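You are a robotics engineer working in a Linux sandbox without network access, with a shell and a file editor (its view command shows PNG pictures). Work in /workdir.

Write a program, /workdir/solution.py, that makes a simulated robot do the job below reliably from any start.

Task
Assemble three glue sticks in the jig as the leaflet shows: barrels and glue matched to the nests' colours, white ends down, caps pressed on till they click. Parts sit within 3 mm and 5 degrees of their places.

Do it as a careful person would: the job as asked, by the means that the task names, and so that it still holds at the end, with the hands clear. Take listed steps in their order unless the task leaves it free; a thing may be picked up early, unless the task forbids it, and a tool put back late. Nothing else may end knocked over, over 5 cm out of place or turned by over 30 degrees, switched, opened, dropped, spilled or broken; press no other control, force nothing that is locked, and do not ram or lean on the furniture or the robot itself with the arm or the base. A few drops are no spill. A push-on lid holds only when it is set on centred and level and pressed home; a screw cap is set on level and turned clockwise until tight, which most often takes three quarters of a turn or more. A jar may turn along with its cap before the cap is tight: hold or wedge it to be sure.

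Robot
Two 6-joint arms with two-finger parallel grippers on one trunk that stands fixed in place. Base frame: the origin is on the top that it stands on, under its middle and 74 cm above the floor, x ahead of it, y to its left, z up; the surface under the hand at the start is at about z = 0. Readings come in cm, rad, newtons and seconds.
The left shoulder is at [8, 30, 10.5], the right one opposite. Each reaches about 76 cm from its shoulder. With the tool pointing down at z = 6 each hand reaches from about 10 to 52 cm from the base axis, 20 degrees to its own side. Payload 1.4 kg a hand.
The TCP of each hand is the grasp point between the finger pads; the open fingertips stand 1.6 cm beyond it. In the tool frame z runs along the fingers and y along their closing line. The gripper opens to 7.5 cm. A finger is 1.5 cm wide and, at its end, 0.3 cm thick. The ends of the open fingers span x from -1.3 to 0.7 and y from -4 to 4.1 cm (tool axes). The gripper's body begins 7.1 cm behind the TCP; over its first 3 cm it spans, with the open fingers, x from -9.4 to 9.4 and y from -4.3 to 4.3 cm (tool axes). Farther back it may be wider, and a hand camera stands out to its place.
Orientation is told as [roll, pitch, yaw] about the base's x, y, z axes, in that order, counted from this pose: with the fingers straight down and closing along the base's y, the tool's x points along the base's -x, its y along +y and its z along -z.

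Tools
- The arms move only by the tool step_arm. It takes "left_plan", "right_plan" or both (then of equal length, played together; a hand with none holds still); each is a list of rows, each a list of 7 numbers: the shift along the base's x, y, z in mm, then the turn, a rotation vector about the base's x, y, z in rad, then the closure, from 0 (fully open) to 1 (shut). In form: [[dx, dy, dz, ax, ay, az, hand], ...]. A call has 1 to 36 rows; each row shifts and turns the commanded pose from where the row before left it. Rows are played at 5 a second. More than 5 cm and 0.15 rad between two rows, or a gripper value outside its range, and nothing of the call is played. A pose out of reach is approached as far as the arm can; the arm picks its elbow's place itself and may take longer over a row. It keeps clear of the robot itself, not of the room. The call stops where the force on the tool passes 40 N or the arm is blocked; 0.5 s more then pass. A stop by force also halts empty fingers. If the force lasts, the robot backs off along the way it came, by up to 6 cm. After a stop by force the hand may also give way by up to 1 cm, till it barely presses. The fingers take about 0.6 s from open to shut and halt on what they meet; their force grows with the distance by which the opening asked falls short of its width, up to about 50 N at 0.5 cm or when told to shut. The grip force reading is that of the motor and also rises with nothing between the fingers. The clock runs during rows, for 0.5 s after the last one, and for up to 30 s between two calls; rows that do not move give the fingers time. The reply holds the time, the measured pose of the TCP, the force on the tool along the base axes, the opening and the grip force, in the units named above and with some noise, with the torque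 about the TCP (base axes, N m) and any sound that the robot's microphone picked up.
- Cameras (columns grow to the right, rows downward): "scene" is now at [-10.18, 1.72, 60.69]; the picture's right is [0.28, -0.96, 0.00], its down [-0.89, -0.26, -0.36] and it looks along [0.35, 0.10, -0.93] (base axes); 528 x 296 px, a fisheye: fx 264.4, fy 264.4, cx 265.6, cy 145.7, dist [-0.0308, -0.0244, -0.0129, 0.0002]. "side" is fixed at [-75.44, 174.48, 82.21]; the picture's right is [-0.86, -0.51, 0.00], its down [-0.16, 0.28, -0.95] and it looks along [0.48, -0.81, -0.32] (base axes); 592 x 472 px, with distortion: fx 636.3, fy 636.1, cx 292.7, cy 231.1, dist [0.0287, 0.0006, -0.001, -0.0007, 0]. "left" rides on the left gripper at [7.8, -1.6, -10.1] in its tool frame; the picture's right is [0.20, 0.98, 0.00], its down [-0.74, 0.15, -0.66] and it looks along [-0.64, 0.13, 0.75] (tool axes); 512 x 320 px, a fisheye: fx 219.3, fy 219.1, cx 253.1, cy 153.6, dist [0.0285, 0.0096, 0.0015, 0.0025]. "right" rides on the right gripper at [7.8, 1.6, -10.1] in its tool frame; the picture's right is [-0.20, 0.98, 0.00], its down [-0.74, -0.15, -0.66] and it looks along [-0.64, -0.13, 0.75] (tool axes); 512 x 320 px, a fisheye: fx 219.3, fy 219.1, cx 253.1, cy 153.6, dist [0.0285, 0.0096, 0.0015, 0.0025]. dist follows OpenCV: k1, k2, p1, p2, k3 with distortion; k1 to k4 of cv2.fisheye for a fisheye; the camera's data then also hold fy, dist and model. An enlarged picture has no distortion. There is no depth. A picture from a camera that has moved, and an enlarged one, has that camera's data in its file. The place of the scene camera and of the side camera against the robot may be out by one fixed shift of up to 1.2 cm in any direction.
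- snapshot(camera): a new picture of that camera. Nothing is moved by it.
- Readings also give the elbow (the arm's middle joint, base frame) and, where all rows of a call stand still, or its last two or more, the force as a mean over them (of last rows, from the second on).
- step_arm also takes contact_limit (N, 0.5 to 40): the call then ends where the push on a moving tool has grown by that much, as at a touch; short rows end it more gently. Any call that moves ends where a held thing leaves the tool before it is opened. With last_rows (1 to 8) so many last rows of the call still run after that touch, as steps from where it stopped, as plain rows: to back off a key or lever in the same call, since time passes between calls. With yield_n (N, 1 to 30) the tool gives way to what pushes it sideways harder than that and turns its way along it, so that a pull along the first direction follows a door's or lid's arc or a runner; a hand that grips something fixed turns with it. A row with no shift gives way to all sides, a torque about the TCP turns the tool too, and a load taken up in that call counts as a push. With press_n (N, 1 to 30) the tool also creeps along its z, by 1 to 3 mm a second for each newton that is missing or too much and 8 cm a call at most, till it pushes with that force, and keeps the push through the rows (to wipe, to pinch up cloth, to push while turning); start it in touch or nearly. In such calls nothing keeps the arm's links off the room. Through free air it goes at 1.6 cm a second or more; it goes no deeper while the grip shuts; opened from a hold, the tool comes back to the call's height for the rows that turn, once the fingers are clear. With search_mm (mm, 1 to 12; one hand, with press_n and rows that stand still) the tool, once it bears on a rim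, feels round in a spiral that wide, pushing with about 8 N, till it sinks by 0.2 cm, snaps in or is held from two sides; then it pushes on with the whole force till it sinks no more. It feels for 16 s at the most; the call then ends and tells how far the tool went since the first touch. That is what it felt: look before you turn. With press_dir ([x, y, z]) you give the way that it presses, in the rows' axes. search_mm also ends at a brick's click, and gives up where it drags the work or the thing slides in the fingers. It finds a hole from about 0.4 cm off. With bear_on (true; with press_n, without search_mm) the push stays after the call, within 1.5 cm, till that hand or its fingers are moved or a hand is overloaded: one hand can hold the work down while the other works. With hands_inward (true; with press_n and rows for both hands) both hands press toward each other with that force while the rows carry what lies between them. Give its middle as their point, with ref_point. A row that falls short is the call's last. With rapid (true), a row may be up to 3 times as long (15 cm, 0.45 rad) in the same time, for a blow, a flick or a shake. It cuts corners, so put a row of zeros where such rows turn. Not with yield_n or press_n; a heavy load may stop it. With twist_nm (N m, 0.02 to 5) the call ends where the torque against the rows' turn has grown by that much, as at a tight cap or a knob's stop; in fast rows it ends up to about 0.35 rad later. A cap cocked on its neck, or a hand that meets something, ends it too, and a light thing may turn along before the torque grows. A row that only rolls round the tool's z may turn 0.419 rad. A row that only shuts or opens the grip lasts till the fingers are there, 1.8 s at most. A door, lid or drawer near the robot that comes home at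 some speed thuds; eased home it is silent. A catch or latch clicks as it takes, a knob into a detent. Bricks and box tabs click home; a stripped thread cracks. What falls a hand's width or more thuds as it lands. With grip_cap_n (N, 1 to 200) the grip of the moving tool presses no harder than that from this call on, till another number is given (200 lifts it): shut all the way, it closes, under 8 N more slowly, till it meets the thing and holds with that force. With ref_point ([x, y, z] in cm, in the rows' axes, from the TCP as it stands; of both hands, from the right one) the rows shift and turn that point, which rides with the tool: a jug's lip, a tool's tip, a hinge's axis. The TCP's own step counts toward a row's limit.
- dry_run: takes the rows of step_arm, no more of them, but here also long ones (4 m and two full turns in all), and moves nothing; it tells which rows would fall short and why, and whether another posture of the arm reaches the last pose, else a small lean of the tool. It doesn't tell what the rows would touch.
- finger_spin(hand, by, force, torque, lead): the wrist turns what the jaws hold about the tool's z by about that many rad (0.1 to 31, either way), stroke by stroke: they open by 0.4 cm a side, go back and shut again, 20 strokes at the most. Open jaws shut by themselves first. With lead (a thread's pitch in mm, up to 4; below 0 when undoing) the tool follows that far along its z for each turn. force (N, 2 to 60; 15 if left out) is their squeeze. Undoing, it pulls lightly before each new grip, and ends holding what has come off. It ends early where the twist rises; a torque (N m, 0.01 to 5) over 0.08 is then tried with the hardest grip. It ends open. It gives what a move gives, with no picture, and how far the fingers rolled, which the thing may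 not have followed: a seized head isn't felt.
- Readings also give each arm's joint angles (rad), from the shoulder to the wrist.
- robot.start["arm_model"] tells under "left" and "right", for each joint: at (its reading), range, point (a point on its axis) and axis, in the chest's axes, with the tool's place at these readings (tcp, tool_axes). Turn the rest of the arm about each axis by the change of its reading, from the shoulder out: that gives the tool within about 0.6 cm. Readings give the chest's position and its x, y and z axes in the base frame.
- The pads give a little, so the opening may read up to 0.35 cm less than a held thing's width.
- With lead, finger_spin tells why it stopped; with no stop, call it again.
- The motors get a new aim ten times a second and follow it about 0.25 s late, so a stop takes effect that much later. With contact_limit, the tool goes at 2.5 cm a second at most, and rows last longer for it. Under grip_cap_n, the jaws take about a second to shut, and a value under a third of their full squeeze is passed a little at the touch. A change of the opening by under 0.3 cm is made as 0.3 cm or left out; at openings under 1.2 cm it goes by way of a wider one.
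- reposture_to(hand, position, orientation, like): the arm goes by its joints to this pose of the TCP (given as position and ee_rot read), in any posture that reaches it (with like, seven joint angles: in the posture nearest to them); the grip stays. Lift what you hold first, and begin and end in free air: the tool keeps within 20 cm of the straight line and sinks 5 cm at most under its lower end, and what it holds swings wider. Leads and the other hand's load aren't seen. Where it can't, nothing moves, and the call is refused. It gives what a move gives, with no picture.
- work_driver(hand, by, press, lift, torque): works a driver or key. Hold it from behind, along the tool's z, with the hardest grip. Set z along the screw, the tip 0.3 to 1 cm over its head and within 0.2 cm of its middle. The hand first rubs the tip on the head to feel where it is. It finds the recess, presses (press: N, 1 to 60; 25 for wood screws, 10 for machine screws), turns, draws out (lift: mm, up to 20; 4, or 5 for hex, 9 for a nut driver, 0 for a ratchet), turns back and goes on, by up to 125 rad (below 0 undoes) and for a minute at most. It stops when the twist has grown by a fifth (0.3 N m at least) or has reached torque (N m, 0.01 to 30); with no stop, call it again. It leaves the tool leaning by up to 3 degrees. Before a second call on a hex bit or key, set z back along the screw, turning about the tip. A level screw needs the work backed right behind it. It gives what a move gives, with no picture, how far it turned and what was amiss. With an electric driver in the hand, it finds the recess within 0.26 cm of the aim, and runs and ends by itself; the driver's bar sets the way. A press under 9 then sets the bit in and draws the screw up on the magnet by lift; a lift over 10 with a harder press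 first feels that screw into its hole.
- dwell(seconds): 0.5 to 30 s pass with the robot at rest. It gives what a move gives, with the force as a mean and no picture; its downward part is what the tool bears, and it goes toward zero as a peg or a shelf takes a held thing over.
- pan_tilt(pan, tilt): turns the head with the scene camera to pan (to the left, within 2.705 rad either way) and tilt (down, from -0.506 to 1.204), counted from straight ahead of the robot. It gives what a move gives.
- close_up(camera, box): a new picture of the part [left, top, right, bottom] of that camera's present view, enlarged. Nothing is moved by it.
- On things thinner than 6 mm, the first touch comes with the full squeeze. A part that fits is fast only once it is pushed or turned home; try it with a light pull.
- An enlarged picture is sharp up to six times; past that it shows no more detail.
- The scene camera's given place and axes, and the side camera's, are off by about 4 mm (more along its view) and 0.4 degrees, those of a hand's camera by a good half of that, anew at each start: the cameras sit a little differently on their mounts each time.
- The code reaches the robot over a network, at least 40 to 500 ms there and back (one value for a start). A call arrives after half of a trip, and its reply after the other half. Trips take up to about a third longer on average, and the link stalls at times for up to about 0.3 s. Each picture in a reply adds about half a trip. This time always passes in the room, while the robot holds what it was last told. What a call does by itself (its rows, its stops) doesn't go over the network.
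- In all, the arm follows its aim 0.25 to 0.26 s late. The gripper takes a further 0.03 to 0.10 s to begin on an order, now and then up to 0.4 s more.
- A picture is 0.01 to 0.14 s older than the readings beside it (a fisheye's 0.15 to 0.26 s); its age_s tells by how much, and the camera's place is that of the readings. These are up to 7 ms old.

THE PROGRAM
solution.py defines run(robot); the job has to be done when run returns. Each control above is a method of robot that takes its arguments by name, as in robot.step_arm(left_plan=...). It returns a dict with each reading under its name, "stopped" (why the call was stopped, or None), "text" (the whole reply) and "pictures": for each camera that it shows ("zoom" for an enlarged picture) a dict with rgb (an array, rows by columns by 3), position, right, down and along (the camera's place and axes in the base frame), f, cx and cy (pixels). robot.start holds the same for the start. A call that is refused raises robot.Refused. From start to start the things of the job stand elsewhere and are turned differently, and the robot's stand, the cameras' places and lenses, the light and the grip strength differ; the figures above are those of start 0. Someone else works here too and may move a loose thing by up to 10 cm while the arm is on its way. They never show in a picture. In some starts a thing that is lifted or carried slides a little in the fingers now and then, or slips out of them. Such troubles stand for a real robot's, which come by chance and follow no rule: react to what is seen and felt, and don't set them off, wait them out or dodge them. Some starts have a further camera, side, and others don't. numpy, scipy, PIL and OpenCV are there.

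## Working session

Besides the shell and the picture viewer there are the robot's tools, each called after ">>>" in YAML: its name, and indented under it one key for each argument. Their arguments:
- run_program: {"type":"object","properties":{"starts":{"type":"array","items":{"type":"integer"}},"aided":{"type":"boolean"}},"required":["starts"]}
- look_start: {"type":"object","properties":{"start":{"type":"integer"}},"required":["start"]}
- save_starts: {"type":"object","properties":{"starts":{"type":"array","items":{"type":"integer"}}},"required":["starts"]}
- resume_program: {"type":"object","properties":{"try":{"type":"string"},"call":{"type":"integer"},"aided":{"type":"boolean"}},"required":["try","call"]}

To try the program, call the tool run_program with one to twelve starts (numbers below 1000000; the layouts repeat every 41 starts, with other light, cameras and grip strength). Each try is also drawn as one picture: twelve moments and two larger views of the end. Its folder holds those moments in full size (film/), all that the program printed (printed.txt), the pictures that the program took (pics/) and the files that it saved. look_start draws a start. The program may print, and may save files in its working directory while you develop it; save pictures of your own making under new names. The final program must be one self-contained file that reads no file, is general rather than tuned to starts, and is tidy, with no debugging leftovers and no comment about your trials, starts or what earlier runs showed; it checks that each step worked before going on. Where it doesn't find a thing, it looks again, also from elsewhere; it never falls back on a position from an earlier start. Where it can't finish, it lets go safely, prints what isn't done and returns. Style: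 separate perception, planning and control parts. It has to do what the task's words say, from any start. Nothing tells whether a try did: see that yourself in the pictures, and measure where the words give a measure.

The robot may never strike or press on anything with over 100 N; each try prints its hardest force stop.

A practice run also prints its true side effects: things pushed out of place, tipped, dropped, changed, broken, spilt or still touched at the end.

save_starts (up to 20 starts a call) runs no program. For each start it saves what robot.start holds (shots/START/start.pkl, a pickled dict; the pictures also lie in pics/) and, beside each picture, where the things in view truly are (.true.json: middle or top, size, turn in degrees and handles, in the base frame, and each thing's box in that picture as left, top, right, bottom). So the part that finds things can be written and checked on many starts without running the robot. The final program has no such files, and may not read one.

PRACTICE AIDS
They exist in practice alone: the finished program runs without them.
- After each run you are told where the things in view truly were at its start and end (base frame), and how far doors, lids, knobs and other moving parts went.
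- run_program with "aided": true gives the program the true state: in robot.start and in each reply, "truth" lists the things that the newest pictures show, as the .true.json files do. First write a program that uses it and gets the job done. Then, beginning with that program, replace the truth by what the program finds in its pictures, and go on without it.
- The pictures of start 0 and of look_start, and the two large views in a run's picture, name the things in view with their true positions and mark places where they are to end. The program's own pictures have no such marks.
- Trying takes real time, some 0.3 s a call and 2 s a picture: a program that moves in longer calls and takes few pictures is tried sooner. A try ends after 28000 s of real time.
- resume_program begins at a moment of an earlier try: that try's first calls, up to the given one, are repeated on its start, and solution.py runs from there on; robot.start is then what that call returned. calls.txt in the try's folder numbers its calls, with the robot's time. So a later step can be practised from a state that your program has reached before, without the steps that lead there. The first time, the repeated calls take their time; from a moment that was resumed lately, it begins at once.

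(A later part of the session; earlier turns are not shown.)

```bash
cd /workdir; cat dev/p5_task.py
```

```text
# ======================================================================================
# The job
# ======================================================================================

VIEWPOINTS = ((0.0, Arm.REARED), (-0.8, Arm.AHEAD), (0.8, Arm.AHEAD))    # pan of the head, posture of the arms


def robot_solids(*arms):
    return [Bench.POLE_FOOT, *itertools.chain(*(arm.solids() for arm in arms))]


class Lookout:
    """Keeps the knowledge of the bench up to date with the head camera."""

    def __init__(self, head, arms):
        self.head, self.arms, self.bench, self.staging = head, arms, None, []

    def find_jig(self):
        """Finds the jig, reads its labels, and corrects the camera's place and colours by it."""
        camera, blinds = self.head.camera, robot_solids(*self.arms)
        whole = camera.whole()
        for rough in likely_jigs(whole, blinds)[:3]:
            view = camera.close_up(whole.pose, carry(rough, JigModel.plate_points()), 4)
            model = JigModel(read_labels(view, rough))
            seen = locate(view, model, Guess(rough, 0.7 * np.eye(3), [0.004 * EX, 0.004 * EY, 0.04 * UP]), blinds)
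            if seen.sure and seen.support > 0.6:
                jig = level_frame(origin(seen.pose), seen.pose[:3, 0])
                self.bench = Bench(jig, model, [arm.chain.points[0] for arm in self.arms])
                camera.gains = white_gains(plate_colours(view, seen.pose))
                self.head.error = make_pose(origin(jig) - origin(seen.pose))
                return True
        return False

    def survey(self, wary):
        """Finds the leaflet, the loose parts and free places for them; tells whether it passed over a part."""
        bench, survey = self.bench, Survey(self.head.camera, self.bench, robot_solids(*self.arms))
        blinds = survey.robot_solids + bench.nest_solids
        if bench.leaflet is None or likeness(survey.whole, LeafletModel(), bench.leaflet, blinds) < 0.6:
            places = grid((26, 58, 1.2), (-46, 46, 1.5), (-0.6, 0.65, 0.075))
            leaflet, score = find_fixture(survey.whole, LeafletModel(), places, blinds)
            bench.leaflet = leaflet if score > 0.5 else bench.leaflet
        survey.forget_gone()
        passed_over = survey.find_missing(wary)
        if self.head.pan == 0:
            self.staging = bench.free_spots(survey.whole, survey.blinds())
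        return passed_over

    def seen_in_seat(self, kind, colour):
        camera = self.head.camera
        view = camera.close_up(camera.whole().pose, [self.bench.nests[colour] + 7 * UP], 7)
        return self.bench.seen_in_seat(view, kind, colour, robot_solids(*self.arms))


class Hand:
    """What one arm does with a part."""
    GRIP_DOUBTS = (0.35, 0.06), (1.2, 0.25), (1.4, 0.6)    # how far a held part may have slid and turned

    def __init__(self, arm, other, bench):
        self.arm, self.other, self.bench = arm, other, bench
        self.part = self.in_tool = None
        self.shift = np.zeros(3)    # from where a stick is to where this hand's camera last had it

    def obstacles(self, *without):
        return self.bench.obstacles(*without) + self.other.solids()

    def travel(self, joints):
        self.arm.travel(joints, self.obstacles(), load_balls(self.part.shape, self.in_tool) if self.part else ())

    def park(self, pitches):
        if np.abs(self.arm.posture(pitches) - self.arm.joints).max() > 0.1:
            self.travel(self.arm.posture(pitches))

    def calibrate(self):
        """Learns the arm's errors from a few views of the jig."""
        arm, jig, good = self.arm, self.bench.jig, 0
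        for joints in plan_views(arm.body, jig, self.obstacles(), 6):
            self.travel(joints)
            doubt = 0.3 if good else 1.0
            view = arm.look(carry(jig, JigModel.plate_points()), 2 + 3 * doubt)
            guess = Guess(jig, 0.9 * doubt * np.eye(3), 0.045 * doubt * np.eye(3), view.eye)
            seen = locate(view, self.bench.jig_model, guess, arm.fingers() + [part.solid for part in self.bench.loose])
            if seen.sure and seen.support > 0.7:
                arm.calibration.add(arm.joints, arm.camera_as_read, jig @ inverse(seen.pose) @ view.pose, seen.covariance)
                arm.camera.gains = arm.camera.gains if good else white_gains(plate_colours(view, seen.pose))
                good += 1
            if good == 3:
                break
        if not good:
            raise Setback(f"the {arm.side} hand's camera does not find the jig")

    def search(self, is_found):
        """Surveys the bench with this hand's camera, from one posture after another."""
        for joints in plan_views(self.arm.body, self.bench.jig, self.obstacles()):
            self.travel(joints)
            Survey(self.arm.camera, self.bench, robot_solids(self.arm, self.other)).find_missing()
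            if is_found():
                return

    def sight(self, part, expected, across):
        """The part's pose as this hand has it from close by; a part that is not there is struck off.

        The bench keeps the head camera's place for the part, and learns from this which way the part points.
        """
        expected = part.moved_to(expected)
        view = self.arm.look(carry(expected.pose, [(0, 0, 0), (0, 0, part.shape.length)]), part.shape.radius + 2.5 * across)
        blinds = self.arm.fingers() + self.bench.solids(part)
        seen = locate(view, part.model, expected.guess(across, max(across - 0.6, 0.3), 0.015, 0.1 * across), blinds)
        if not seen.sure:
            guesses = [alike.leaning_guess() for alike in expected.look_alikes()]
            fits = [locate(view, part.model, guess, blinds, thorough=False) for guess in guesses]
            seen = max((fit for fit in fits if fit.merit > 0.95), key=lambda fit: fit.merit, default=seen)
        found = part.moved_to(seen.pose)
        if not seen.sure or norm(found.centre - expected.centre) > max(3 * across, 2.6):
            self.bench.strike_off(part)
            raise Setback(f"the {part} is not where it was")
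        if part.kind == "cap" and not found.points_like(expected):
            found.ends_known = False
        found.read_ends(view, blinds)
        part.pose, part.ends_known = make_pose(part.centre - found.centre) @ found.pose, found.ends_known
        if not found.points_like(expected):
            raise Setback(f"the {part} is turned otherwise than it seemed")
        return found.pose

    def approach(self, part, transfer):
        """Goes to the part and sights it, looking more widely where it was missed before."""
        self.arm.open(transfer.opening)
        self.travel(self.arm.calibration.joints_for(transfer.above))
        return self.sight(part, part.pose, 1.6 if self.bench.misses_near(part) else 0.9)

    def grip(self, part, transfer):
        """Goes to the part, finds it from close by and grips it; returns the pose that the hand came down from."""
        arm = self.arm
        above, grasp = inverse(part.pose) @ transfer.above, inverse(part.pose) @ transfer.grasp
        pose = self.approach(part, transfer)
        arm.settle(pose @ above, np.zeros(3), 0.2, tries=3)
        pose = self.sight(part, pose, 0.3)
        self.bench.remove(part)
        if arm.move(raised(pose @ grasp, 1.2), contact_limit=12):
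            arm.settle(pose @ grasp, np.zeros(3), 0.12, tries=4)
            arm.shut(HANDLING[part.kind].force)
            if self.fits(part):
                self.part, self.in_tool = part.moved_to(pose), make_pose(-inverse(grasp)[1, 3] * EY) @ inverse(grasp)
                return pose @ above
            arm.open(transfer.opening)
        arm.move(pose @ above)
        raise Setback(f"the fingers do not get hold of the {part}")

    def take(self, part, transfer):
        self.arm.move(self.grip(part, transfer))
        self.measure_grip()
        if not -0.5 < inverse(self.in_tool)[2, 3] < part.shape.length + 0.5:
            self.put_down(self.part)
            raise Setback(f"the {part} has slid to the fingertips")

    def fits(self, part):
        return abs(self.arm.width + 0.15 - 2 * part.shape.radius) < 0.35

    def check_grip(self):
        if not self.fits(self.part):
            part, self.part = self.part, None
            raise Setback(f"the {part} has slipped out of the fingers")

    def held(self):
        return self.part.moved_to(self.arm.pose @ self.in_tool)

    def find_in_fingers(self, view):
        """The best sighting of the held part, looked for ever farther from where it was; None if there is none."""
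        hand, expected, best = self.arm.pose, self.held().pose, None
        x, y, z = hand[:3, :3].T
        for slide, pivot in self.GRIP_DOUBTS:
            view = view or self.arm.look([origin(hand), origin(expected)], 3 + 3.5 * slide)
            turns = [pivot * y, 0.012 * np.cross(y, axis_of(expected))]
            guess = Guess(expected, [slide * x, 0.15 * y, slide * z], turns, origin(hand))
            seen, view = locate(view, self.part.model, guess, self.arm.fingers() + self.bench.solids()), None
            if seen.sure and (best is None or seen.merit > best.merit + 0.05):
                best = seen
            if best and best.support > 0.6:
                break
        return best

    def measure_grip(self, view=None):
        """Finds how the part sits in the fingers; tells whether it has neither slid nor turned much."""
        self.check_grip()
        before = self.held().pose
        for _ in range(4):
            expected = self.held().pose
            seen, view = self.find_in_fingers(view), None
            if seen:
                self.in_tool, change = inverse(self.arm.pose) @ seen.pose, twist_between(before, seen.pose)
                if norm(seen.sigmas) < 2.5 and angle_between(axis_of(seen.pose), axis_of(expected)) < 0.08:
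                    return norm(change[:3]) < 1.5 and norm(change[3:]) < 0.2
        raise Setback(f"the {self.part} is not seen in the fingers")

    def carry_to(self, pose, in_jig, *without):
        """Carries the part to above a pose, turned about its axis as suits the arm."""
        for _ in range(3):
            self.check_grip()
            poses = spins_of(pose) @ inverse(self.in_tool)
            cost, above = stance_options(self.arm.body, poses, self.obstacles(*without), self.part.moved_to(pose),
                                         HANDLING[self.part.kind].opening, in_jig)
            if not np.isfinite(cost.min()):
                break
            self.travel(self.arm.calibration.joints_for(above[cost.argmin()]))
            if self.measure_grip():
                return
        raise Setback(f"the {self.part} cannot be brought there with this grip")

    def hand_pose_for(self, foot, axis=UP):
        """The hand pose, near the present one, that gives the held part this lower end and axis."""
        now = self.held().pose
        return make_pose(foot, swing(axis_of(now), axis) @ now[:3, :3]) @ inverse(self.in_tool)

    def find_mouth(self, view, colour, doubt):
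        """Corrects `shift` by the nest or barrel that takes the held part; tells whether it was seen."""
        bench, kind = self.bench, self.part.kind
        blinds, pivot = self.arm.fingers() + [self.held().solid], self.mouth(colour)
        if kind == "barrel":
            pose, model = bench.jig, bench.jig_model
            blinds += [part.solid for part in [*bench.placed.values(), *bench.loose]]
        else:
            pose = bench.placed["barrel", colour].pose
            model = RoundModel("barrel" if kind == "core" else "filled barrel", colour)
            blinds += bench.solids(*bench.stick(colour))
        guess = Guess(make_pose(self.shift) @ pose, doubt * np.eye(3), 0.01 * np.eye(3), pivot)
        seen = locate(view, model, guess, blinds)
        if seen.sure:
            self.shift = self.shift + carry(seen.pose @ inverse(guess.pose), [pivot])[0] - pivot
        return seen.sure

    def mouth(self, colour):
        """The middle of the rim that the held part goes into or over."""
        return self.bench.nests[colour] + HANDLING[self.part.kind].mouth * UP + self.shift

    def peek(self, colour):
        """Leans the hand over, so that its camera sees more of what is below; tells whether that shows the mouth."""
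        arm, mouth = self.arm, self.mouth(colour)
        foot, level = mouth + HANDLING[self.part.kind].gaps[0] * UP, unit(axis_of(arm.pose) * [1, 1, 0])
        arm.move(self.hand_pose_for(foot, unit(UP + 0.35 * level)))
        found = self.find_mouth(arm.look([mouth, mouth - 4 * UP], 7), colour, 0.5)
        arm.move(self.hand_pose_for(foot))
        return found

    def line_up(self, colour):
        """Brings the part's lower end over the mouth by eye, step by step; tells whether it is there."""
        arm, gaps, found = self.arm, HANDLING[self.part.kind].gaps, False
        for step, gap in enumerate((*gaps, gaps[-1], gaps[-1])):
            ends = carry(self.held().pose, [(0, 0, 0), (0, 0, self.part.shape.length)])
            view = arm.look([self.mouth(colour) - 2.5 * UP, *ends], 2.6)
            if not self.measure_grip(view):
                return False
            found |= self.find_mouth(view, colour, 0.1 if found else 0.35)
            if step and not found and not (found := self.peek(colour)):
                raise Setback(f"the place for the {self.part} is not seen")
            off = origin(self.held().pose) - self.mouth(colour)
            if found and norm(off[:2]) < 0.07 and off[2] < gaps[-1] + 0.3:
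                break
            arm.settle(self.hand_pose_for(self.mouth(colour) + gap * UP), origin(self.in_tool), 0.04)
        return True

    def lower(self, foot, axis=UP):
        """Lowers the part until its end is at a point or it bears on something; tells how far it is short."""
        for step in range(12):
            height = (origin(self.held().pose) - foot)[2]
            if height < 0.15 or self.arm.held_up > 0.8:
                break
            self.arm.move(self.hand_pose_for(foot + max(height - (0.45 if step < 3 else 0.8), 0) * UP, axis), 0.5)
        self.arm.relax()
        self.check_grip()
        return (origin(self.held().pose) - foot)[2]

    def rock(self):
        """Leans lightly on the part and rocks it, to ease it past an edge."""
        forces = 1.2 * heading(np.arange(13) * np.pi / 3) - 3.5 * UP
        self.arm.lean(self.arm.joints, origin(self.held().pose), forces)
        self.arm.relax()

    def insert(self, colour):
        """Lowers the lined-up part; tells whether it is well in."""
        depth = HANDLING[self.part.kind].depth
        foot = self.mouth(colour) - depth * UP
        short = self.lower(foot)
        if short > depth - 0.9:
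            self.rock()
            short = self.lower(foot)
        return short < depth - 0.9 and norm((origin(self.held().pose) - foot)[:2]) < 0.7

    def press(self):
        """Presses the cap straight down, harder and harder; tells whether it snapped on."""
        arm, joints, point, snaps = self.arm, self.arm.joints, self.held().centre, self.arm.snaps
        forces = np.arange(7, 45, 3)
        for force in forces[np.logical_and.accumulate(can_press(arm.body, joints, point, forces))]:
            if not arm.lean(joints, point, [-force * UP]) or arm.snaps > snaps:
                break
        arm.relax()
        return arm.snaps > snaps

    def leave_in(self):
        """Lets go of a part that is in its stick, of a cap after pressing it on."""
        fast = self.part.kind != "cap" or self.press() or self.press()
        self.let_go(HANDLING[self.part.kind].rise)
        if not fast:
            raise Setback("the cap has not snapped on")

    def put_in(self, colour):
        """Brings the part into or over the mouth that takes it."""
        arm, handling = self.arm, HANDLING[self.part.kind]
        under = self.bench.stick(colour) if self.part.kind == "cap" else ()
        for _ in range(4):
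            self.carry_to(make_pose(self.mouth(colour) - handling.depth * UP), True, *under)
            if self.line_up(colour) and self.insert(colour):
                return
            arm.move(raised(arm.pose, max((self.mouth(colour) - origin(self.held().pose))[2] + handling.gaps[0], 0)))
        raise Setback(f"the {self.part} does not go in")

    def seen_in_seat(self, kind, colour):
        part = self.bench.seated(kind, colour)
        view = self.arm.look([part.centre, origin(part.pose) + part.shape.length * UP], 3.5)
        return self.bench.seen_in_seat(view, kind, colour, self.arm.fingers(), self.shift)

    def set_down(self, pose, tip=0.0):
        """Carries the part to a pose on the bench or in its holder and leaves it there."""
        resting = self.part.moved_to(pose)
        self.carry_to(resting.tipped(tip).pose, False)
        self.put_down(resting, tip)

    def put_down(self, resting, tip=0.0):
        release = resting.tipped(tip).pose
        foot, axis = origin(release), axis_of(release)
        self.arm.settle(self.hand_pose_for(foot + 0.9 * UP, axis), np.zeros(3), 0.15, tries=4)
        self.lower(foot - 1.2 * UP, axis)
        self.bench.loose.append(resting)
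        self.let_go(4)

    def free(self, spots):
        """Stops pushing and rises clear; a held part goes back where it came from, or to a free place."""
        self.arm.relax()
        self.part = self.part if self.part and self.fits(self.part) else None
        if origin(self.arm.pose)[2] < 22:
            self.arm.move(raised(self.arm.pose, LIFT))
        if self.part:
            for pose in [self.part.pose, *staging_poses(self.part, spots, [self.arm.chain.points[0]])]:
                with contextlib.suppress(Setback):
                    return self.part and self.set_down(pose)
            self.lower(origin(self.held().pose) * [1, 1, 0], axis_of(self.held().pose))
            self.let_go(4)

    def let_go(self, rise):
        self.arm.open(HANDLING[self.part.kind].opening)
        self.part = None
        self.arm.move(raised(self.arm.pose, rise))


class Job:
    """The order of the work and the answers to setbacks."""
    SETBACKS = 7    # borne with one part
    STEPS = 32      # for the three parts of a kind

    def __init__(self, robot):
        self.robot, self.head = robot, Head(robot)
        self.arms = {side: Arm(robot, side) for side in ("left", "right")}
        self.lookout, self.hands = Lookout(self.head, self.arms.values()), {}
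        self.clicked = set()    # colours of the sticks whose cap was heard to snap on
        self.failed_grasps = []

    @property
    def bench(self):
        return self.lookout.bench

    def prepare(self):
        """Finds the jig and the parts, and calibrates the arms."""
        for arm in self.arms.values():
            arm.follow([arm.posture(Arm.TUCKED), arm.posture(Arm.REARED)])
        for pan in (0.0, 0.3, -0.3):
            self.head.face(pan)
            if self.lookout.find_jig():
                break
        else:
            raise Setback("the jig is not found")
        left, right = self.arms.values()
        self.hands = {"left": Hand(left, right, self.bench), "right": Hand(right, left, self.bench)}
        self.look_around()
        for hand in self.hands.values():
            hand.calibrate()
            self.stand_back()

    def stand_back(self, viewpoint=VIEWPOINTS[0]):
        self.head.face(viewpoint[0])
        for hand in self.hands.values():
            hand.park(viewpoint[1])

    def look_around(self):
        """Surveys the bench, from more than one viewpoint if a part is missing or partly hidden."""
        tour = [(viewpoint, True) for viewpoint in VIEWPOINTS]
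        while tour:
            viewpoint, wary = tour.pop(0)
            self.stand_back(viewpoint)
            if self.lookout.survey(wary):
                tour.append((viewpoint, False))
            if not self.bench.missing():
                break
        self.stand_back()

    def search_with_hands(self, kind, colour):
        """Looks from close by and from other sides for a part that the head camera does not find."""
        for hand in self.hands.values():
            if not self.bench.loose_for(kind, colour):
                hand.search(lambda: self.bench.loose_for(kind, colour))
                self.stand_back()

    def grip_table(self, part, *without, **options):
        bodies = {side: arm.body for side, arm in self.arms.items()}
        return GripTable(bodies, part, {side: hand.obstacles(*without) for side, hand in self.hands.items()}, **options)

    def ways_to_grip(self, part, *without, in_jig=False):
        """Tables of the grips for a part: the usual ones and, where those are cramped, the snug ones."""
        options = {"in_jig": in_jig, "failed": self.failed_grasps}
        tables = [self.grip_table(part, part, *without, **options)]
        if tables[0].cost.min() > 2.5:
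            tables.append(self.grip_table(part, part, *without, snug=True, **options))
        return tables

    def inspect(self, part):
        """Has a hand look along a cap that has not shown which of its ends is open."""
        part.ends_known, transfer = True, self.ways_to_grip(part)[-1].end_view()
        if np.isfinite(transfer.cost):
            self.hands[transfer.side].approach(part, transfer)

    def choose_transfer(self, kind, colour):
        """The part to take, and how."""
        bench, handling = self.bench, HANDLING[kind]
        parts, under = bench.loose_for(kind, colour), bench.stick(colour) if kind == "cap" else ()
        if not parts:
            raise Impasse(f"no {kind} is found for the {colour} stick")
        if kind == "cap" and bench.sits_on(parts[0], colour):
            source = min(self.ways_to_grip(parts[0], *under, in_jig=True), key=lambda table: table.cost.min())
            transfer = source.cheapest()
        else:
            inside = parts[0].moved_to(make_pose(bench.nests[colour] + (handling.mouth - handling.depth) * UP))
            sources = [table for part in parts for table in self.ways_to_grip(part)]
            source, transfer = plan_transfer(sources, self.grip_table(inside, *under, in_jig=True), self.lookout.staging)
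        if not np.isfinite(transfer.cost):
            bench.strike_off(source.part)
            raise Impasse(f"no hand can bring the {source.part} to the jig")
        return source.part, transfer

    def advance(self, kind, colour):
        """One step towards bringing a part home: a look at it, a move for a new grip, or putting it in."""
        for part in self.bench.loose_for(kind, colour):
            if not part.ends_known:
                return self.inspect(part)
        part, transfer = self.choose_transfer(kind, colour)
        try:
            self.carry_out(transfer, part, colour)
        except Setback:
            self.failed_grasps.append(transfer.grasp)
            raise

    def carry_out(self, transfer, part, colour):
        hand, kind = self.hands[transfer.side], part.kind
        hand.shift = np.zeros(3)
        if kind == "cap" and self.bench.sits_on(part, colour):
            hand.grip(part, transfer)
        else:
            hand.take(part, transfer)
            if transfer.stage is not None:
                return hand.set_down(transfer.stage, transfer.tip)
            hand.put_in(colour)
        hand.leave_in()
        if kind == "cap":
            self.clicked.add(colour)
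        seen = hand.seen_in_seat(kind, colour)
        self.stand_back()
        if not (seen and self.bench.is_home(seen, colour)):
            seen = self.lookout.seen_in_seat(kind, colour) or seen
        if seen and not self.bench.is_home(seen, colour):
            raise Setback(f"the {part} has not gone home")
        self.bench.place(kind, colour)

    def recover(self):
        """After a setback: no hand keeps pushing or holding anything."""
        for hand in self.hands.values():
            with contextlib.suppress(Setback, self.robot.Refused):
                hand.free(self.lookout.staging)

    def check_seat(self, kind, colour):
        """A part that went missing may be in its stick; a cap there has to be pressed if it has not clicked."""
        bench = self.bench
        if bench.seated(kind, colour).key in bench.missing():
            self.stand_back()
            seen = self.lookout.seen_in_seat(kind, colour)
            if seen and (kind != "cap" or colour in self.clicked) and bench.is_home(seen, colour):
                bench.place(kind, colour)
            elif seen:
                bench.loose.append(seen)

    def assemble(self, kind):
        """Brings the parts of a kind home, in all sticks that are ready for them."""
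        bench = self.bench
        ready = [colour for colour in bench.nests if len(bench.stick(colour)) == KINDS.index(kind)]
        setbacks = dict.fromkeys(sorted(ready, key=lambda colour: bench.nests[colour][1]), 0)
        for _ in range(self.STEPS):
            due = [colour for colour in setbacks if setbacks[colour] < self.SETBACKS and (kind, colour) not in bench.placed]
            if not due:
                break
            colour = min(due, key=lambda colour: (setbacks[colour] // 3, not bench.loose_for(kind, colour)))
            try:
                self.look_around()
                self.search_with_hands(kind, colour)
                self.advance(kind, colour)
            except (Setback, self.robot.Refused) as setback:
                print(f"Setback: {setback}")
                setbacks[colour] += 3 if isinstance(setback, Impasse) else 1
                self.recover()
                with contextlib.suppress(Setback, self.robot.Refused):
                    self.check_seat(kind, colour)

    def finish(self):
        """Clears the hands and tells what is not done."""
        self.recover()
        with contextlib.suppress(Setback, self.robot.Refused):
            self.stand_back()
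        placed = self.bench.placed if self.bench else {}
        undone = [f"the {kind} of the {colour} stick" for colour in HUES for kind in KINDS if (kind, colour) not in placed]
        print(f"Not done: {', '.join(undone)}." if undone else "All three glue sticks are assembled.")


def run(robot):
    job = Job(robot)
    try:
        job.prepare()
        for kind in 2 * KINDS:    # what had to be left may be within reach once the rest is out of the way
            job.assemble(kind)
    except (Setback, robot.Refused) as setback:
        print(f"Cannot go on: {setback}")
    job.finish()
```

```bash
cd /workdir; cat dev/p2_see.py
```

```text
# ======================================================================================
# Perception
# ======================================================================================

HUES = {"yellow": 48, "purple": 279, "blue": 210}
TONES = (*HUES, "label", "pale", "dark", "bench", "shade", "any")
TONE = {name: index for index, name in enumerate(TONES)}


def ramp(value, zero, one):
    return np.clip((value - zero) / (one - zero), 0, 1)


def camera_pose(picture):
    axes = nearest_rotation([picture["right"], picture["down"], picture["along"]])
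    return make_pose(picture["position"], axes.T)


class Lens:
    """The projection of a fisheye camera or of an enlarged, undistorted picture."""

    def __init__(self, picture):
        self.focal = np.array([picture["f"], picture.get("fy", picture["f"])])
        self.centre = np.array([picture["cx"], picture["cy"]])
        self.bend = picture["dist"] if picture.get("model") == "fisheye" else None
        self.size = np.array(np.shape(picture["rgb"])[1::-1])

    def project(self, local):
        if self.bend is None:
            return self.centre + self.focal * local[..., :2] / np.maximum(local[..., 2:], 1e-2)
        radial = norm(local[..., :2]) + 1e-9
        angle = np.arctan2(radial, local[..., 2])
        bent = angle * np.polyval([*self.bend[::-1], 1], np.minimum(angle, 1.4) ** 2)
        return self.centre + self.focal * local[..., :2] * (bent / radial)[..., None]

    def covers(self, pixels, border=3):
        return ((pixels >= border) & (pixels <= self.size - 1 - border)).all(-1)


class View:
    """A picture, the best known pose of its camera, and each pixel's likeness to each tone."""

    def __init__(self, picture, pose, gains):
        self.lens, self.pose, self.eye = Lens(picture), pose, origin(pose)
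        self.image = cv2.GaussianBlur(np.asarray(picture["rgb"], np.float32), (0, 0), 0.8)
        balanced = self.image * np.float32(gains) / 255
        hue, saturation, value = cv2.split(cv2.cvtColor(balanced, cv2.COLOR_RGB2HSV))

        def near(centre, width):
            return ramp(np.abs((hue - centre + 180) % 360 - 180), width + 10, width)

        vivid = ramp(saturation, 0.13, 0.24) * ramp(value * saturation, 0.015, 0.04)
        colours = [near(centre, 22) * vivid for centre in HUES.values()]
        bench = near(140, 38) * ramp(saturation, 0.08, 0.18)
        level = np.median(value[bench > 0.5]) if (bench > 0.5).mean() > 0.03 else 0.62
        red, green, _ = cv2.split(balanced / np.float32(max(level, 0.6)))
        dark = ramp(green, 0.72, 0.52) * ramp(np.abs(green - red + 0.04), 0.13, 0.085)
        pale = ramp(saturation, 0.26, 0.16) * ramp(value / level, 0.5, 0.75) * (1 - bench)
        shade = ramp(value / level, 0.4, 0.2)
        self.tones = np.stack([*colours, np.max(colours, 0), pale, dark, bench, shade, np.ones_like(hue)])

    def project(self, points):
        return self.lens.project((points - self.eye) @ self.pose[:3, :3])

    def tone_at(self, pixels, tones):
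        column, row = np.moveaxis(np.clip(np.rint(pixels), 0, self.lens.size - 1).astype(int), -1, 0)
        return self.tones[tones, row, column]

    def colour_at(self, pixels):
        """Interpolated colours at pixels (n, m, 2)."""
        return cv2.remap(self.image, pixels.astype(np.float32), None, cv2.INTER_LINEAR,
                         borderMode=cv2.BORDER_REPLICATE)

    def shows(self, points, blinds):
        shown = self.lens.covers(self.project(points))
        for solid in blinds:
            shown &= ~solid.hides(self.eye, points, 0.08)
        return shown


@dataclass
class Edges:
    """Points on a model's edges, with the direction to the side on which their tone lies."""
    points: np.ndarray
    tangents: np.ndarray
    inward: np.ndarray
    tones: np.ndarray
    facing: np.ndarray

    @classmethod
    def joined(cls, pieces):
        shapes = (3,), (3,), (3,), (), ()
        return cls(*(np.concatenate([np.broadcast_to(piece[i], (len(piece[0]),) + shape) for piece in pieces])
                     for i, shape in enumerate(shapes)))


@dataclass(frozen=True)
class Shape:
    """A round part. Its frame has the origin in the end that goes down and z along its axis."""
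    length: float
    radius: float
    bed: float      # mean height of what it may lie on
    walls: tuple    # (from, to, radius, tone)
    rings: tuple    # (height, radius, tone, side of the tone along z or 0 on an end face, end that shows all of it)


KINDS = ("barrel", "core", "cap")    # in the order of assembly
BARREL_WALLS = (0.3, 1.3, 1.675, "pale"), (1.7, 8.5, 1.675, "own"), (9.0, 10.2, 1.51, "own")
BARREL_RINGS = ((0.0, 1.48, "pale", 1, -1), (1.41, 1.65, "own", 1, 0), (8.4, 1.69, "any", -1, 0),
                (8.8, 1.65, "any", -1, 0))
SHAPES = {
    "barrel": Shape(10.4, 1.65, 0.6, BARREL_WALLS,
                    (*BARREL_RINGS, (10.4, 1.51, "own", -1, 1), (10.4, 1.33, "any", 0, 1))),
    "filled barrel": Shape(11.0, 1.65, 0.6, (*BARREL_WALLS, (10.65, 10.8, 1.2, "own")),
                           (*BARREL_RINGS, (10.4, 1.51, "any", -1, 0), (10.4, 1.33, "any", -1, 0),
                            (11.0, 1.08, "own", -1, 1))),
    "core": Shape(8.8, 1.25, 0.25, ((0.3, 1.1, 1.24, "pale"), (1.4, 8.5, 1.2, "own")),
                  ((0.18, 1.22, "pale", 1, -1), (1.22, 1.22, "own", 1, 0), (8.8, 1.08, "own", -1, 1))),
    "cap": Shape(2.9, 1.8, 0.25, ((0.1, 2.7, 1.78, "dark"),),
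                 ((0.0, 1.78, "dark", 1, -1), (2.9, 1.7, "dark", -1, 1))),
}


def sight_axes(poses, eye):
    """Directions from a round thing's axis towards the eye and across; the eye's distance and height."""
    sight = eye - origin(poses)
    height = np.sum(sight * axis_of(poses), -1)
    radial = sight - height[..., None] * axis_of(poses)
    return unit(radial), np.cross(axis_of(poses), unit(radial)), norm(radial), height


def silhouette(pose, eye, low, high, radius, tone):
    """The two straight outlines of a cylinder."""
    toward, across, distance, _ = sight_axes(pose, eye)
    centres = carry(pose, np.outer(np.linspace(low, high, int((high - low) / 0.2) + 2), UP))
    rim = np.arccos(min(radius / distance, 1))
    for side in (-1, 1):
        out = np.cos(rim) * toward + side * np.sin(rim) * across
        yield centres + radius * out, axis_of(pose), -out, tone, distance > 2 * radius


class RoundModel:
    """How a barrel, a core or a cap looks."""

    def __init__(self, kind, colour):
        self.shape = SHAPES[kind]
        self.tone = {**TONE, "own": TONE[colour or "dark"]}

    def probes(self, poses, eye):
        """Points that should (weight > 0) or should not (weight < 0) show a tone."""
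        shape, own = self.shape, self.tone["own"]
        toward, across, distance, height = sight_axes(poses, eye)
        rows = []
        for low, high, radius, tone in shape.walls:
            for level in np.linspace(low + 0.1, high - 0.1, int(high - low + 2)):
                for angle in (-1.0, -0.45, 0.45, 1.0):
                    rows.append((level, radius * np.cos(angle), radius * np.sin(angle), self.tone[tone], 1, 0))
                rows += [(level, 0.15, side * (radius + 0.35), own, -1.5, 0) for side in (-1, 1)]
                if self.tone[tone] != own:
                    rows += [(level, 0.9 * radius, side * 0.4 * radius, own, -1, 0) for side in (-1, 1)]
        for level, end, (*_, radius, tone) in ((0, -1, shape.walls[0]), (shape.length, 1, shape.walls[-1])):
            for x, y, _ in heading(np.linspace(-1.2, 1.2, 7)):
                rows.append((level + 0.2 * end, (radius + 0.3) * x, (radius + 0.3) * y, own, -1.5, end))
                rows.append((level - 0.3 * end, (radius - 0.2) * x, (radius - 0.2) * y, self.tone[tone], 1, end))
        level, depth, side, tones, weights, end = np.array(rows).T
        face_shows = end * (height[..., None] - level) > 0.6 * distance[..., None] * (weights > 0)
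        depth = np.where(face_shows, -depth, depth)
        points = (origin(poses)[..., None, :] + level[:, None] * axis_of(poses)[..., None, :]
                  + depth[..., None] * toward[..., None, :] + side[:, None] * across[..., None, :])
        return points, tones.astype(int), weights

    def edges(self, pose, eye):
        foot, axis = origin(pose), axis_of(pose)
        toward, across, distance, height = sight_axes(pose, eye)
        pieces = []
        for low, high, radius, tone in self.shape.walls:
            pieces += silhouette(pose, eye, low, high, radius, self.tone[tone])
        angles = (np.arange(48) + 0.5) * np.pi / 24
        out = np.outer(np.cos(angles), toward) + np.outer(np.sin(angles), across)
        for level, radius, tone, side, end in self.shape.rings:
            near = (distance * np.cos(angles) > radius + 0.12 * distance) & (side != 0)
            open_end = end * (height - level) > 0.05 * distance
            inward = np.where(near[:, None], side * axis, -out)
            tones = np.where(open_end & (near | (tone == "dark")), TONE["any"], self.tone[tone])
            pieces.append((foot + level * axis + radius * out, np.cross(axis, out), inward, tones, near | open_end))
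        return Edges.joined(pieces)


def cap_end_is_open(view, face, blinds):
    """Whether the end of a cap at this pose shows the shaded hollow or the even top; None if it is not clear."""
    radii = np.array([0.3, 0.6, 0.9, 1.15, 1.3, 1.4, 1.6, 1.66, 1.72])
    points = carry(face, np.multiply.outer(radii, heading(np.arange(24) * np.pi / 12)))
    if abs(unit(view.eye - origin(face)) @ axis_of(face)) < 0.3 or view.shows(points, blinds).mean() < 0.9:
        return None
    grey = view.colour_at(view.project(points)).mean(-1) + 1e-3
    evenness = np.divide(*np.percentile(grey[:5], (10, 90)))
    inside_to_rim = np.median(grey[4:6].min(0) / grey[6:].max(0))
    flatness = 0.35 * evenness + 0.65 * inside_to_rim
    return None if 0.5 < flatness < 0.57 else bool(flatness <= 0.5)


class JigModel:
    """The jig: three nests in a row along y on a plate, each with a colour label on its -x side."""
    NESTS = (7.5, 0.0, -7.5)
    FLOOR, RIM, RADIUS = 1.2, 4.0, 2.4
    PLATE_X, PLATE_Y = (-4.5, 3.4), (-11.96, 11.96)
    LABEL_X, LABEL_Y = (-4.1, -2.7), 2.0
    WALLS = [Solid.rod(nest * EY, nest * EY + 4.0 * UP, 2.4) for nest in NESTS]

    def __init__(self, colours):
        self.colours = colours

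    @classmethod
    def label_points(cls, nest):
        return np.array([(x, nest + y, cls.FLOOR) for x in (-3.8, -3.4, -3.0) for y in (-1.6, -0.8, 0, 0.8, 1.6)])

    @classmethod
    def plate_points(cls):
        return np.array([(x, y, cls.FLOOR) for x in (-3.9, -3.0, 2.6) for y in (-11.0, -4.7, -2.8, 2.8, 4.7, 11.0)])

    def probes(self, poses, eye):
        labels = [(self.label_points(nest), colour, 1) for nest, colour in zip(self.NESTS, self.colours)]
        around = [(x, nest + y, self.FLOOR) for nest in self.NESTS
                  for x, y in [*itertools.product((-4.6, -2.3), (-1.7, 1.7)), (-4.6, 0), (-3.4, -2.6), (-3.4, 2.6)]]
        bench = [(x, y, 0) for x in (-5.8, 6.5) for y in np.linspace(-11, 11, 6)]
        groups = (*labels, (around, "label", -1.5), (self.plate_points(), "bench", -1), (bench, "bench", 1))
        return grouped_probes(poses, groups)

    def edges(self, pose, eye):
        pieces = []
        out = heading(np.arange(40) * np.pi / 20)
        viewpoint = carry(inverse(pose), [eye])[0]
        for nest in self.NESTS:
            pieces += silhouette(make_pose(nest * EY), viewpoint, self.FLOOR + 0.3, self.RIM - 0.2, self.RADIUS, TONE["any"])
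            for radius, level in ((self.RADIUS, self.RIM), (1.91, self.RIM), (1.706, self.RIM - 0.22)):
                points = np.array([0, nest, level]) + radius * out
                sight = unit(viewpoint - points)
                facing = (sight[:, 2] > 0.1) & ((level == self.RIM) | (sight[:, 2] > np.sum(sight * out, 1) + 0.05))
                pieces.append((points, np.cross(UP, out), -out, TONE["any"], facing))
            pieces += self._outline(self.LABEL_X, (nest - self.LABEL_Y, nest + self.LABEL_Y), 0.3, "label")
        pieces += self._outline(self.PLATE_X, self.PLATE_Y, 0.8, "any")
        edges, rotation = Edges.joined(pieces), pose[:3, :3]
        points = carry(pose, edges.points)
        for nest, wall in zip(self.NESTS, self.WALLS):
            own = (edges.points[:, 2] > self.FLOOR) & (np.abs(edges.points[:, 1] - nest) < self.RADIUS + 0.1)
            edges.facing &= own | ~wall.hides(viewpoint, edges.points, 0.15)
        return Edges(points, edges.tangents @ rotation.T, edges.inward @ rotation.T, edges.tones, edges.facing)

    def _outline(self, xs, ys, step, tone):
        corners = np.array([(xs[i], ys[j], self.FLOOR) for i, j in ((0, 0), (1, 0), (1, 1), (0, 1))])
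        for start, end in zip(corners, np.roll(corners, -1, 0)):
            points = np.linspace(start, end, int(norm(end - start) / step) + 2)[1:-1]
            yield points, unit(end - start), np.cross(UP, unit(end - start)), TONE[tone], True


class LeafletModel:
    """The leaflet on its stand: origin in the middle of its lower edge, x towards the back."""
    HALF_WIDTH, HEIGHT, LEAN, DEPTH = 21.1, 26.3, 0.53, 19.3

    def probes(self, poses, eye):
        along, heights = np.linspace(-20.3, 20.3, 15), (2, 6, 10, 14, 18, 22)
        sheet = [(self.LEAN * z, y, z) for z in (0.6, 1.2) for y in along]
        sheet += [(self.LEAN * z, y, z) for z in heights for y in along[[0, -1]]]
        beside = [(self.LEAN * z, y, z) for z in heights for y in (-22, 22)]
        front = [(x, y, 0) for x in (-0.9, -2.0) for y in along]
        groups = (sheet, "pale", 1), (beside, "pale", -1), (front, "pale", -0.5), (front, "bench", 0.5)
        return grouped_probes(poses, groups)

    def solid(self, pose):
        side = (0, 0), (self.LEAN * self.HEIGHT, self.HEIGHT), (self.LEAN * self.HEIGHT + 2, self.HEIGHT), (self.DEPTH, 0)
        return Solid(carry(pose, [(x, y, z) for x, z in side for y in (-self.HALF_WIDTH, self.HALF_WIDTH)]))


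def grouped_probes(poses, groups):
    points = np.vstack([group[0] for group in groups])
    tones = np.concatenate([[TONE[tone]] * len(members) for members, tone, _ in groups])
    weights = np.concatenate([[weight] * len(members) for members, _, weight in groups])
    return carry(poses, points), tones, weights


class Guess:
    """An expected pose with its uncertainty: shifts and turns about a pivot, one sigma each."""

    def __init__(self, pose, shifts, turns, pivot=None):
        self.pose, self.pivot = pose, origin(pose) if pivot is None else pivot
        self.spread = np.array([[*shift, 0, 0, 0] for shift in shifts] + [[0, 0, 0, *axis] for axis in turns])

    def at(self, sigmas):
        return motion(sigmas @ self.spread, self.pivot) @ self.pose


@dataclass
class Sighting:
    pose: np.ndarray
    likeness: float          # agreement of the tones, at most 1
    support: float           # share of the visible edge points that the picture confirms
    count: int               # number of confirmed edge points
    sigmas: np.ndarray       # where it lies from the guess
    covariance: np.ndarray   # of the twist about the eye, from the picture alone

    @property
    def sure(self):
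        return self.support > 0.5 and self.count >= 30 and self.merit > 0.72

    @property
    def merit(self):
        return self.support + 0.5 * self.likeness

    @property
    def credit(self):
        return self.merit - 0.01 * self.sigmas @ self.sigmas


def likeness(view, model, poses, blinds=()):
    """How well the picture's tones agree with the model at each pose; hidden probes count little."""
    points, tones, weights = model.probes(poses, view.eye)
    shown = view.shows(points, blinds)
    agreement = (view.tone_at(view.project(points), tones) * shown) @ weights
    positive = np.maximum(weights, 0)
    return agreement / (0.8 * (shown @ positive) + 0.2 * positive.sum())


def blinds_near(view, model, guess, blinds):
    """The bodies that may hide part of the model."""
    steps = 2 * np.eye(len(guess.spread))
    points = model.probes(guess.at(np.vstack([steps, -steps])), view.eye)[0]
    return [solid for solid in blinds if solid.hides(view.eye, points, 0.3).any()]


def search(view, model, guess, blinds, seed=0, rounds=10, samples=160):
    """Cross-entropy search for the pose whose tones agree best; returns it in sigmas of the guess."""
    random, size = np.random.default_rng(seed), len(guess.spread)
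    mean, covariance = np.zeros(size), 1.7 * np.eye(size)
    for _ in range(rounds):
        tries = np.vstack([mean, random.multivariate_normal(mean, covariance, samples)])
        scores = likeness(view, model, guess.at(tries), blinds) - 0.008 * (tries ** 2).sum(1)
        best = tries[np.argsort(-scores)[:samples // 10]]
        mean, covariance = best.mean(0), 0.7 * np.cov(best.T) + 0.25 * covariance
    return mean


def edge_pixels(view, edges):
    """Where a model's edge points lie in a picture, with their tangents and outward normals there."""
    pixels = view.project(edges.points)
    tangents = unit(view.project(edges.points + 0.01 * edges.tangents) - pixels)
    normals = tangents[:, ::-1] * [1, -1]
    inward = view.project(edges.points + 0.01 * edges.inward) - pixels
    return pixels, tangents, normals * np.where(np.sum(normals * inward, 1) > 0, -1, 1)[:, None]


def scan(view, model, guess, blinds, count=4):
    """The shifts of the guess, in sigmas, that lay the model's edges on the most contrast in the picture."""
    edges = model.edges(guess.pose, view.eye)
    used = edges.facing & view.shows(edges.points, blinds)
    if used.sum() >= 20:
        tries = np.random.default_rng(0).normal(0, 1.7, (5000, 3))
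        shifts, normals = tries @ guess.spread[:3, :3], edge_pixels(view, edges)[2][used]
        pixels = view.project(edges.points[used] + shifts[:, None])
        contrast = norm(view.colour_at(pixels + 2.5 * normals) - view.colour_at(pixels - 2.5 * normals))
        scores = (np.minimum(contrast, 40) * view.lens.covers(pixels)).mean(1)
        for _ in range(count):
            best = scores.argmax()
            scores[norm(shifts - shifts[best]) < 0.4] = 0
            yield np.pad(tries[best], (0, len(guess.spread) - 3))


def find_edges(view, edges, reach):
    """For each model edge point the nearest fitting edge of the picture, along its normal."""
    pixels, tangents, normals = edge_pixels(view, edges)
    steps = np.arange(-reach - 3, reach + 3.1, 0.5)
    lines = pixels[:, None] + steps[:, None] * normals[:, None]
    profile = sum(view.colour_at(lines + side * tangents[:, None]) for side in (-1.5, 0, 1.5)) / 3
    slope = 2 * norm(gaussian_filter1d(profile, 1.5, axis=1, order=1))
    inside, outside = (view.tone_at(lines + side * normals[:, None], edges.tones[:, None]) for side in (-3, 3))
    inside = np.maximum(inside, 0.3 * view.tone_at(lines - 3 * normals[:, None], TONE["shade"]))
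    fitting = np.where(edges.tones[:, None] == TONE["any"], 1, 0.05 + inside * (1 - 0.75 * outside))
    peak = (slope >= np.roll(slope, 1, 1)) & (slope > np.roll(slope, -1, 1)) & (np.abs(steps) <= reach)
    merit = peak * (slope > 2.0) * np.sqrt(slope) * fitting * np.exp(-(steps / reach) ** 2)
    rows, best = np.arange(len(pixels)), np.clip(merit.argmax(1), 1, len(steps) - 2)
    before, at, after = (slope[rows, best + k] for k in (-1, 0, 1))
    offset = steps[best] + 0.5 * np.clip(0.5 * (before - after) / (before - 2 * at + after - 1e-6), -0.5, 0.5)
    found = (merit[rows, best] > 0) & (fitting[rows, best] > 0.12)
    return offset, normals, found


def fit_edges(view, model, guess, blinds, sigmas, farthest=0.5):
    """Moves the model from a rough pose onto the picture's edges, looking for them ever less far."""
    reaches = np.array([0.5, 0.4, 0.3, 0.2, 0.13, 0.09, 0.06, 0.06])
    pixels_per_cm = view.lens.focal[0] / norm(origin(guess.pose) - view.eye)
    for reach in np.maximum(reaches[reaches <= farthest] * pixels_per_cm, 2.5):
        edges = model.edges(guess.at(sigmas), view.eye)
        visible = edges.facing & view.shows(edges.points, blinds)
        offset, normals, found = find_edges(view, edges, reach)
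        found &= visible

        def shift_by(steps, points=edges.points, normals=normals):
            return np.sum((view.project(carry(steps, points)) - view.project(points)) * normals, -1).T / 1e-3

        nudges = guess.at(sigmas + 1e-3 * np.eye(len(sigmas))) @ inverse(guess.at(sigmas))
        jacobian, step = shift_by(nudges), np.zeros(len(sigmas))
        for _ in range(6):
            residual = offset - jacobian @ step
            weights = found / (1 + (residual / (reach / 4)) ** 2) / max(1.5, reach / 2) ** 2
            step = np.linalg.solve(jacobian.T * weights @ jacobian + np.eye(len(sigmas)),
                                   jacobian.T @ (weights * offset) - sigmas)
        sigmas = sigmas + step
    confirmed = found & (np.abs(residual) < max(1.2, 0.03 * pixels_per_cm))
    jacobian = shift_by(motion(1e-3 * np.eye(6), view.eye))
    covariance = np.linalg.inv(jacobian.T * (weights * confirmed) @ jacobian + 1e-2 * np.eye(6))
    pose = guess.at(sigmas)
    return Sighting(pose, float(likeness(view, model, pose, blinds)), confirmed.sum() / max(visible.sum(), 1),
                    int(confirmed.sum()), sigmas, covariance)


def locate(view, model, guess, blinds=(), thorough=True):
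    """Fits the model's edges from the guess, then from other starts until the fit is good."""
    blinds = blinds_near(view, model, guess, blinds)
    along = np.linalg.lstsq(guess.spread.T, [*axis_of(guess.pose), 0, 0, 0], rcond=None)[0]    # one cm, in sigmas
    shifts = np.eye(len(along))[:3]
    best = fit_edges(view, model, guess, blinds, 0 * along)

    def improve(enough, starts, farthest=0.5):
        nonlocal best
        starts = iter(starts)
        while not (best.sure and best.support > enough) and (start := next(starts, None)) is not None:
            best = max(best, fit_edges(view, model, guess, blinds, start, farthest), key=lambda fit: fit.credit)

    def both_ways(*steps):
        return [sign * step for step in steps for sign in (1, -1)]

    improve(0.85, (search(view, model, guess, blinds, seed) for seed in [0]))
    if thorough:
        improve(0.85, both_ways(min(0.45, 1.5 / norm(along)) * along))
        improve(0.7, both_ways(*1.6 * shifts, 1.2 * unit(along), 2.4 * unit(along)))
        improve(0.65, scan(view, model, guess, blinds), 0.3)
        improve(0.6, (search(view, model, guess, blinds, seed) for seed in (1, 2)))
        nudges = both_ways(0.25 * along, *0.15 * shifts / norm(guess.spread[:3])[:, None])
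        improve(0.75, (best.sigmas + nudge for nudge in nudges), 0.13)
    return best
```

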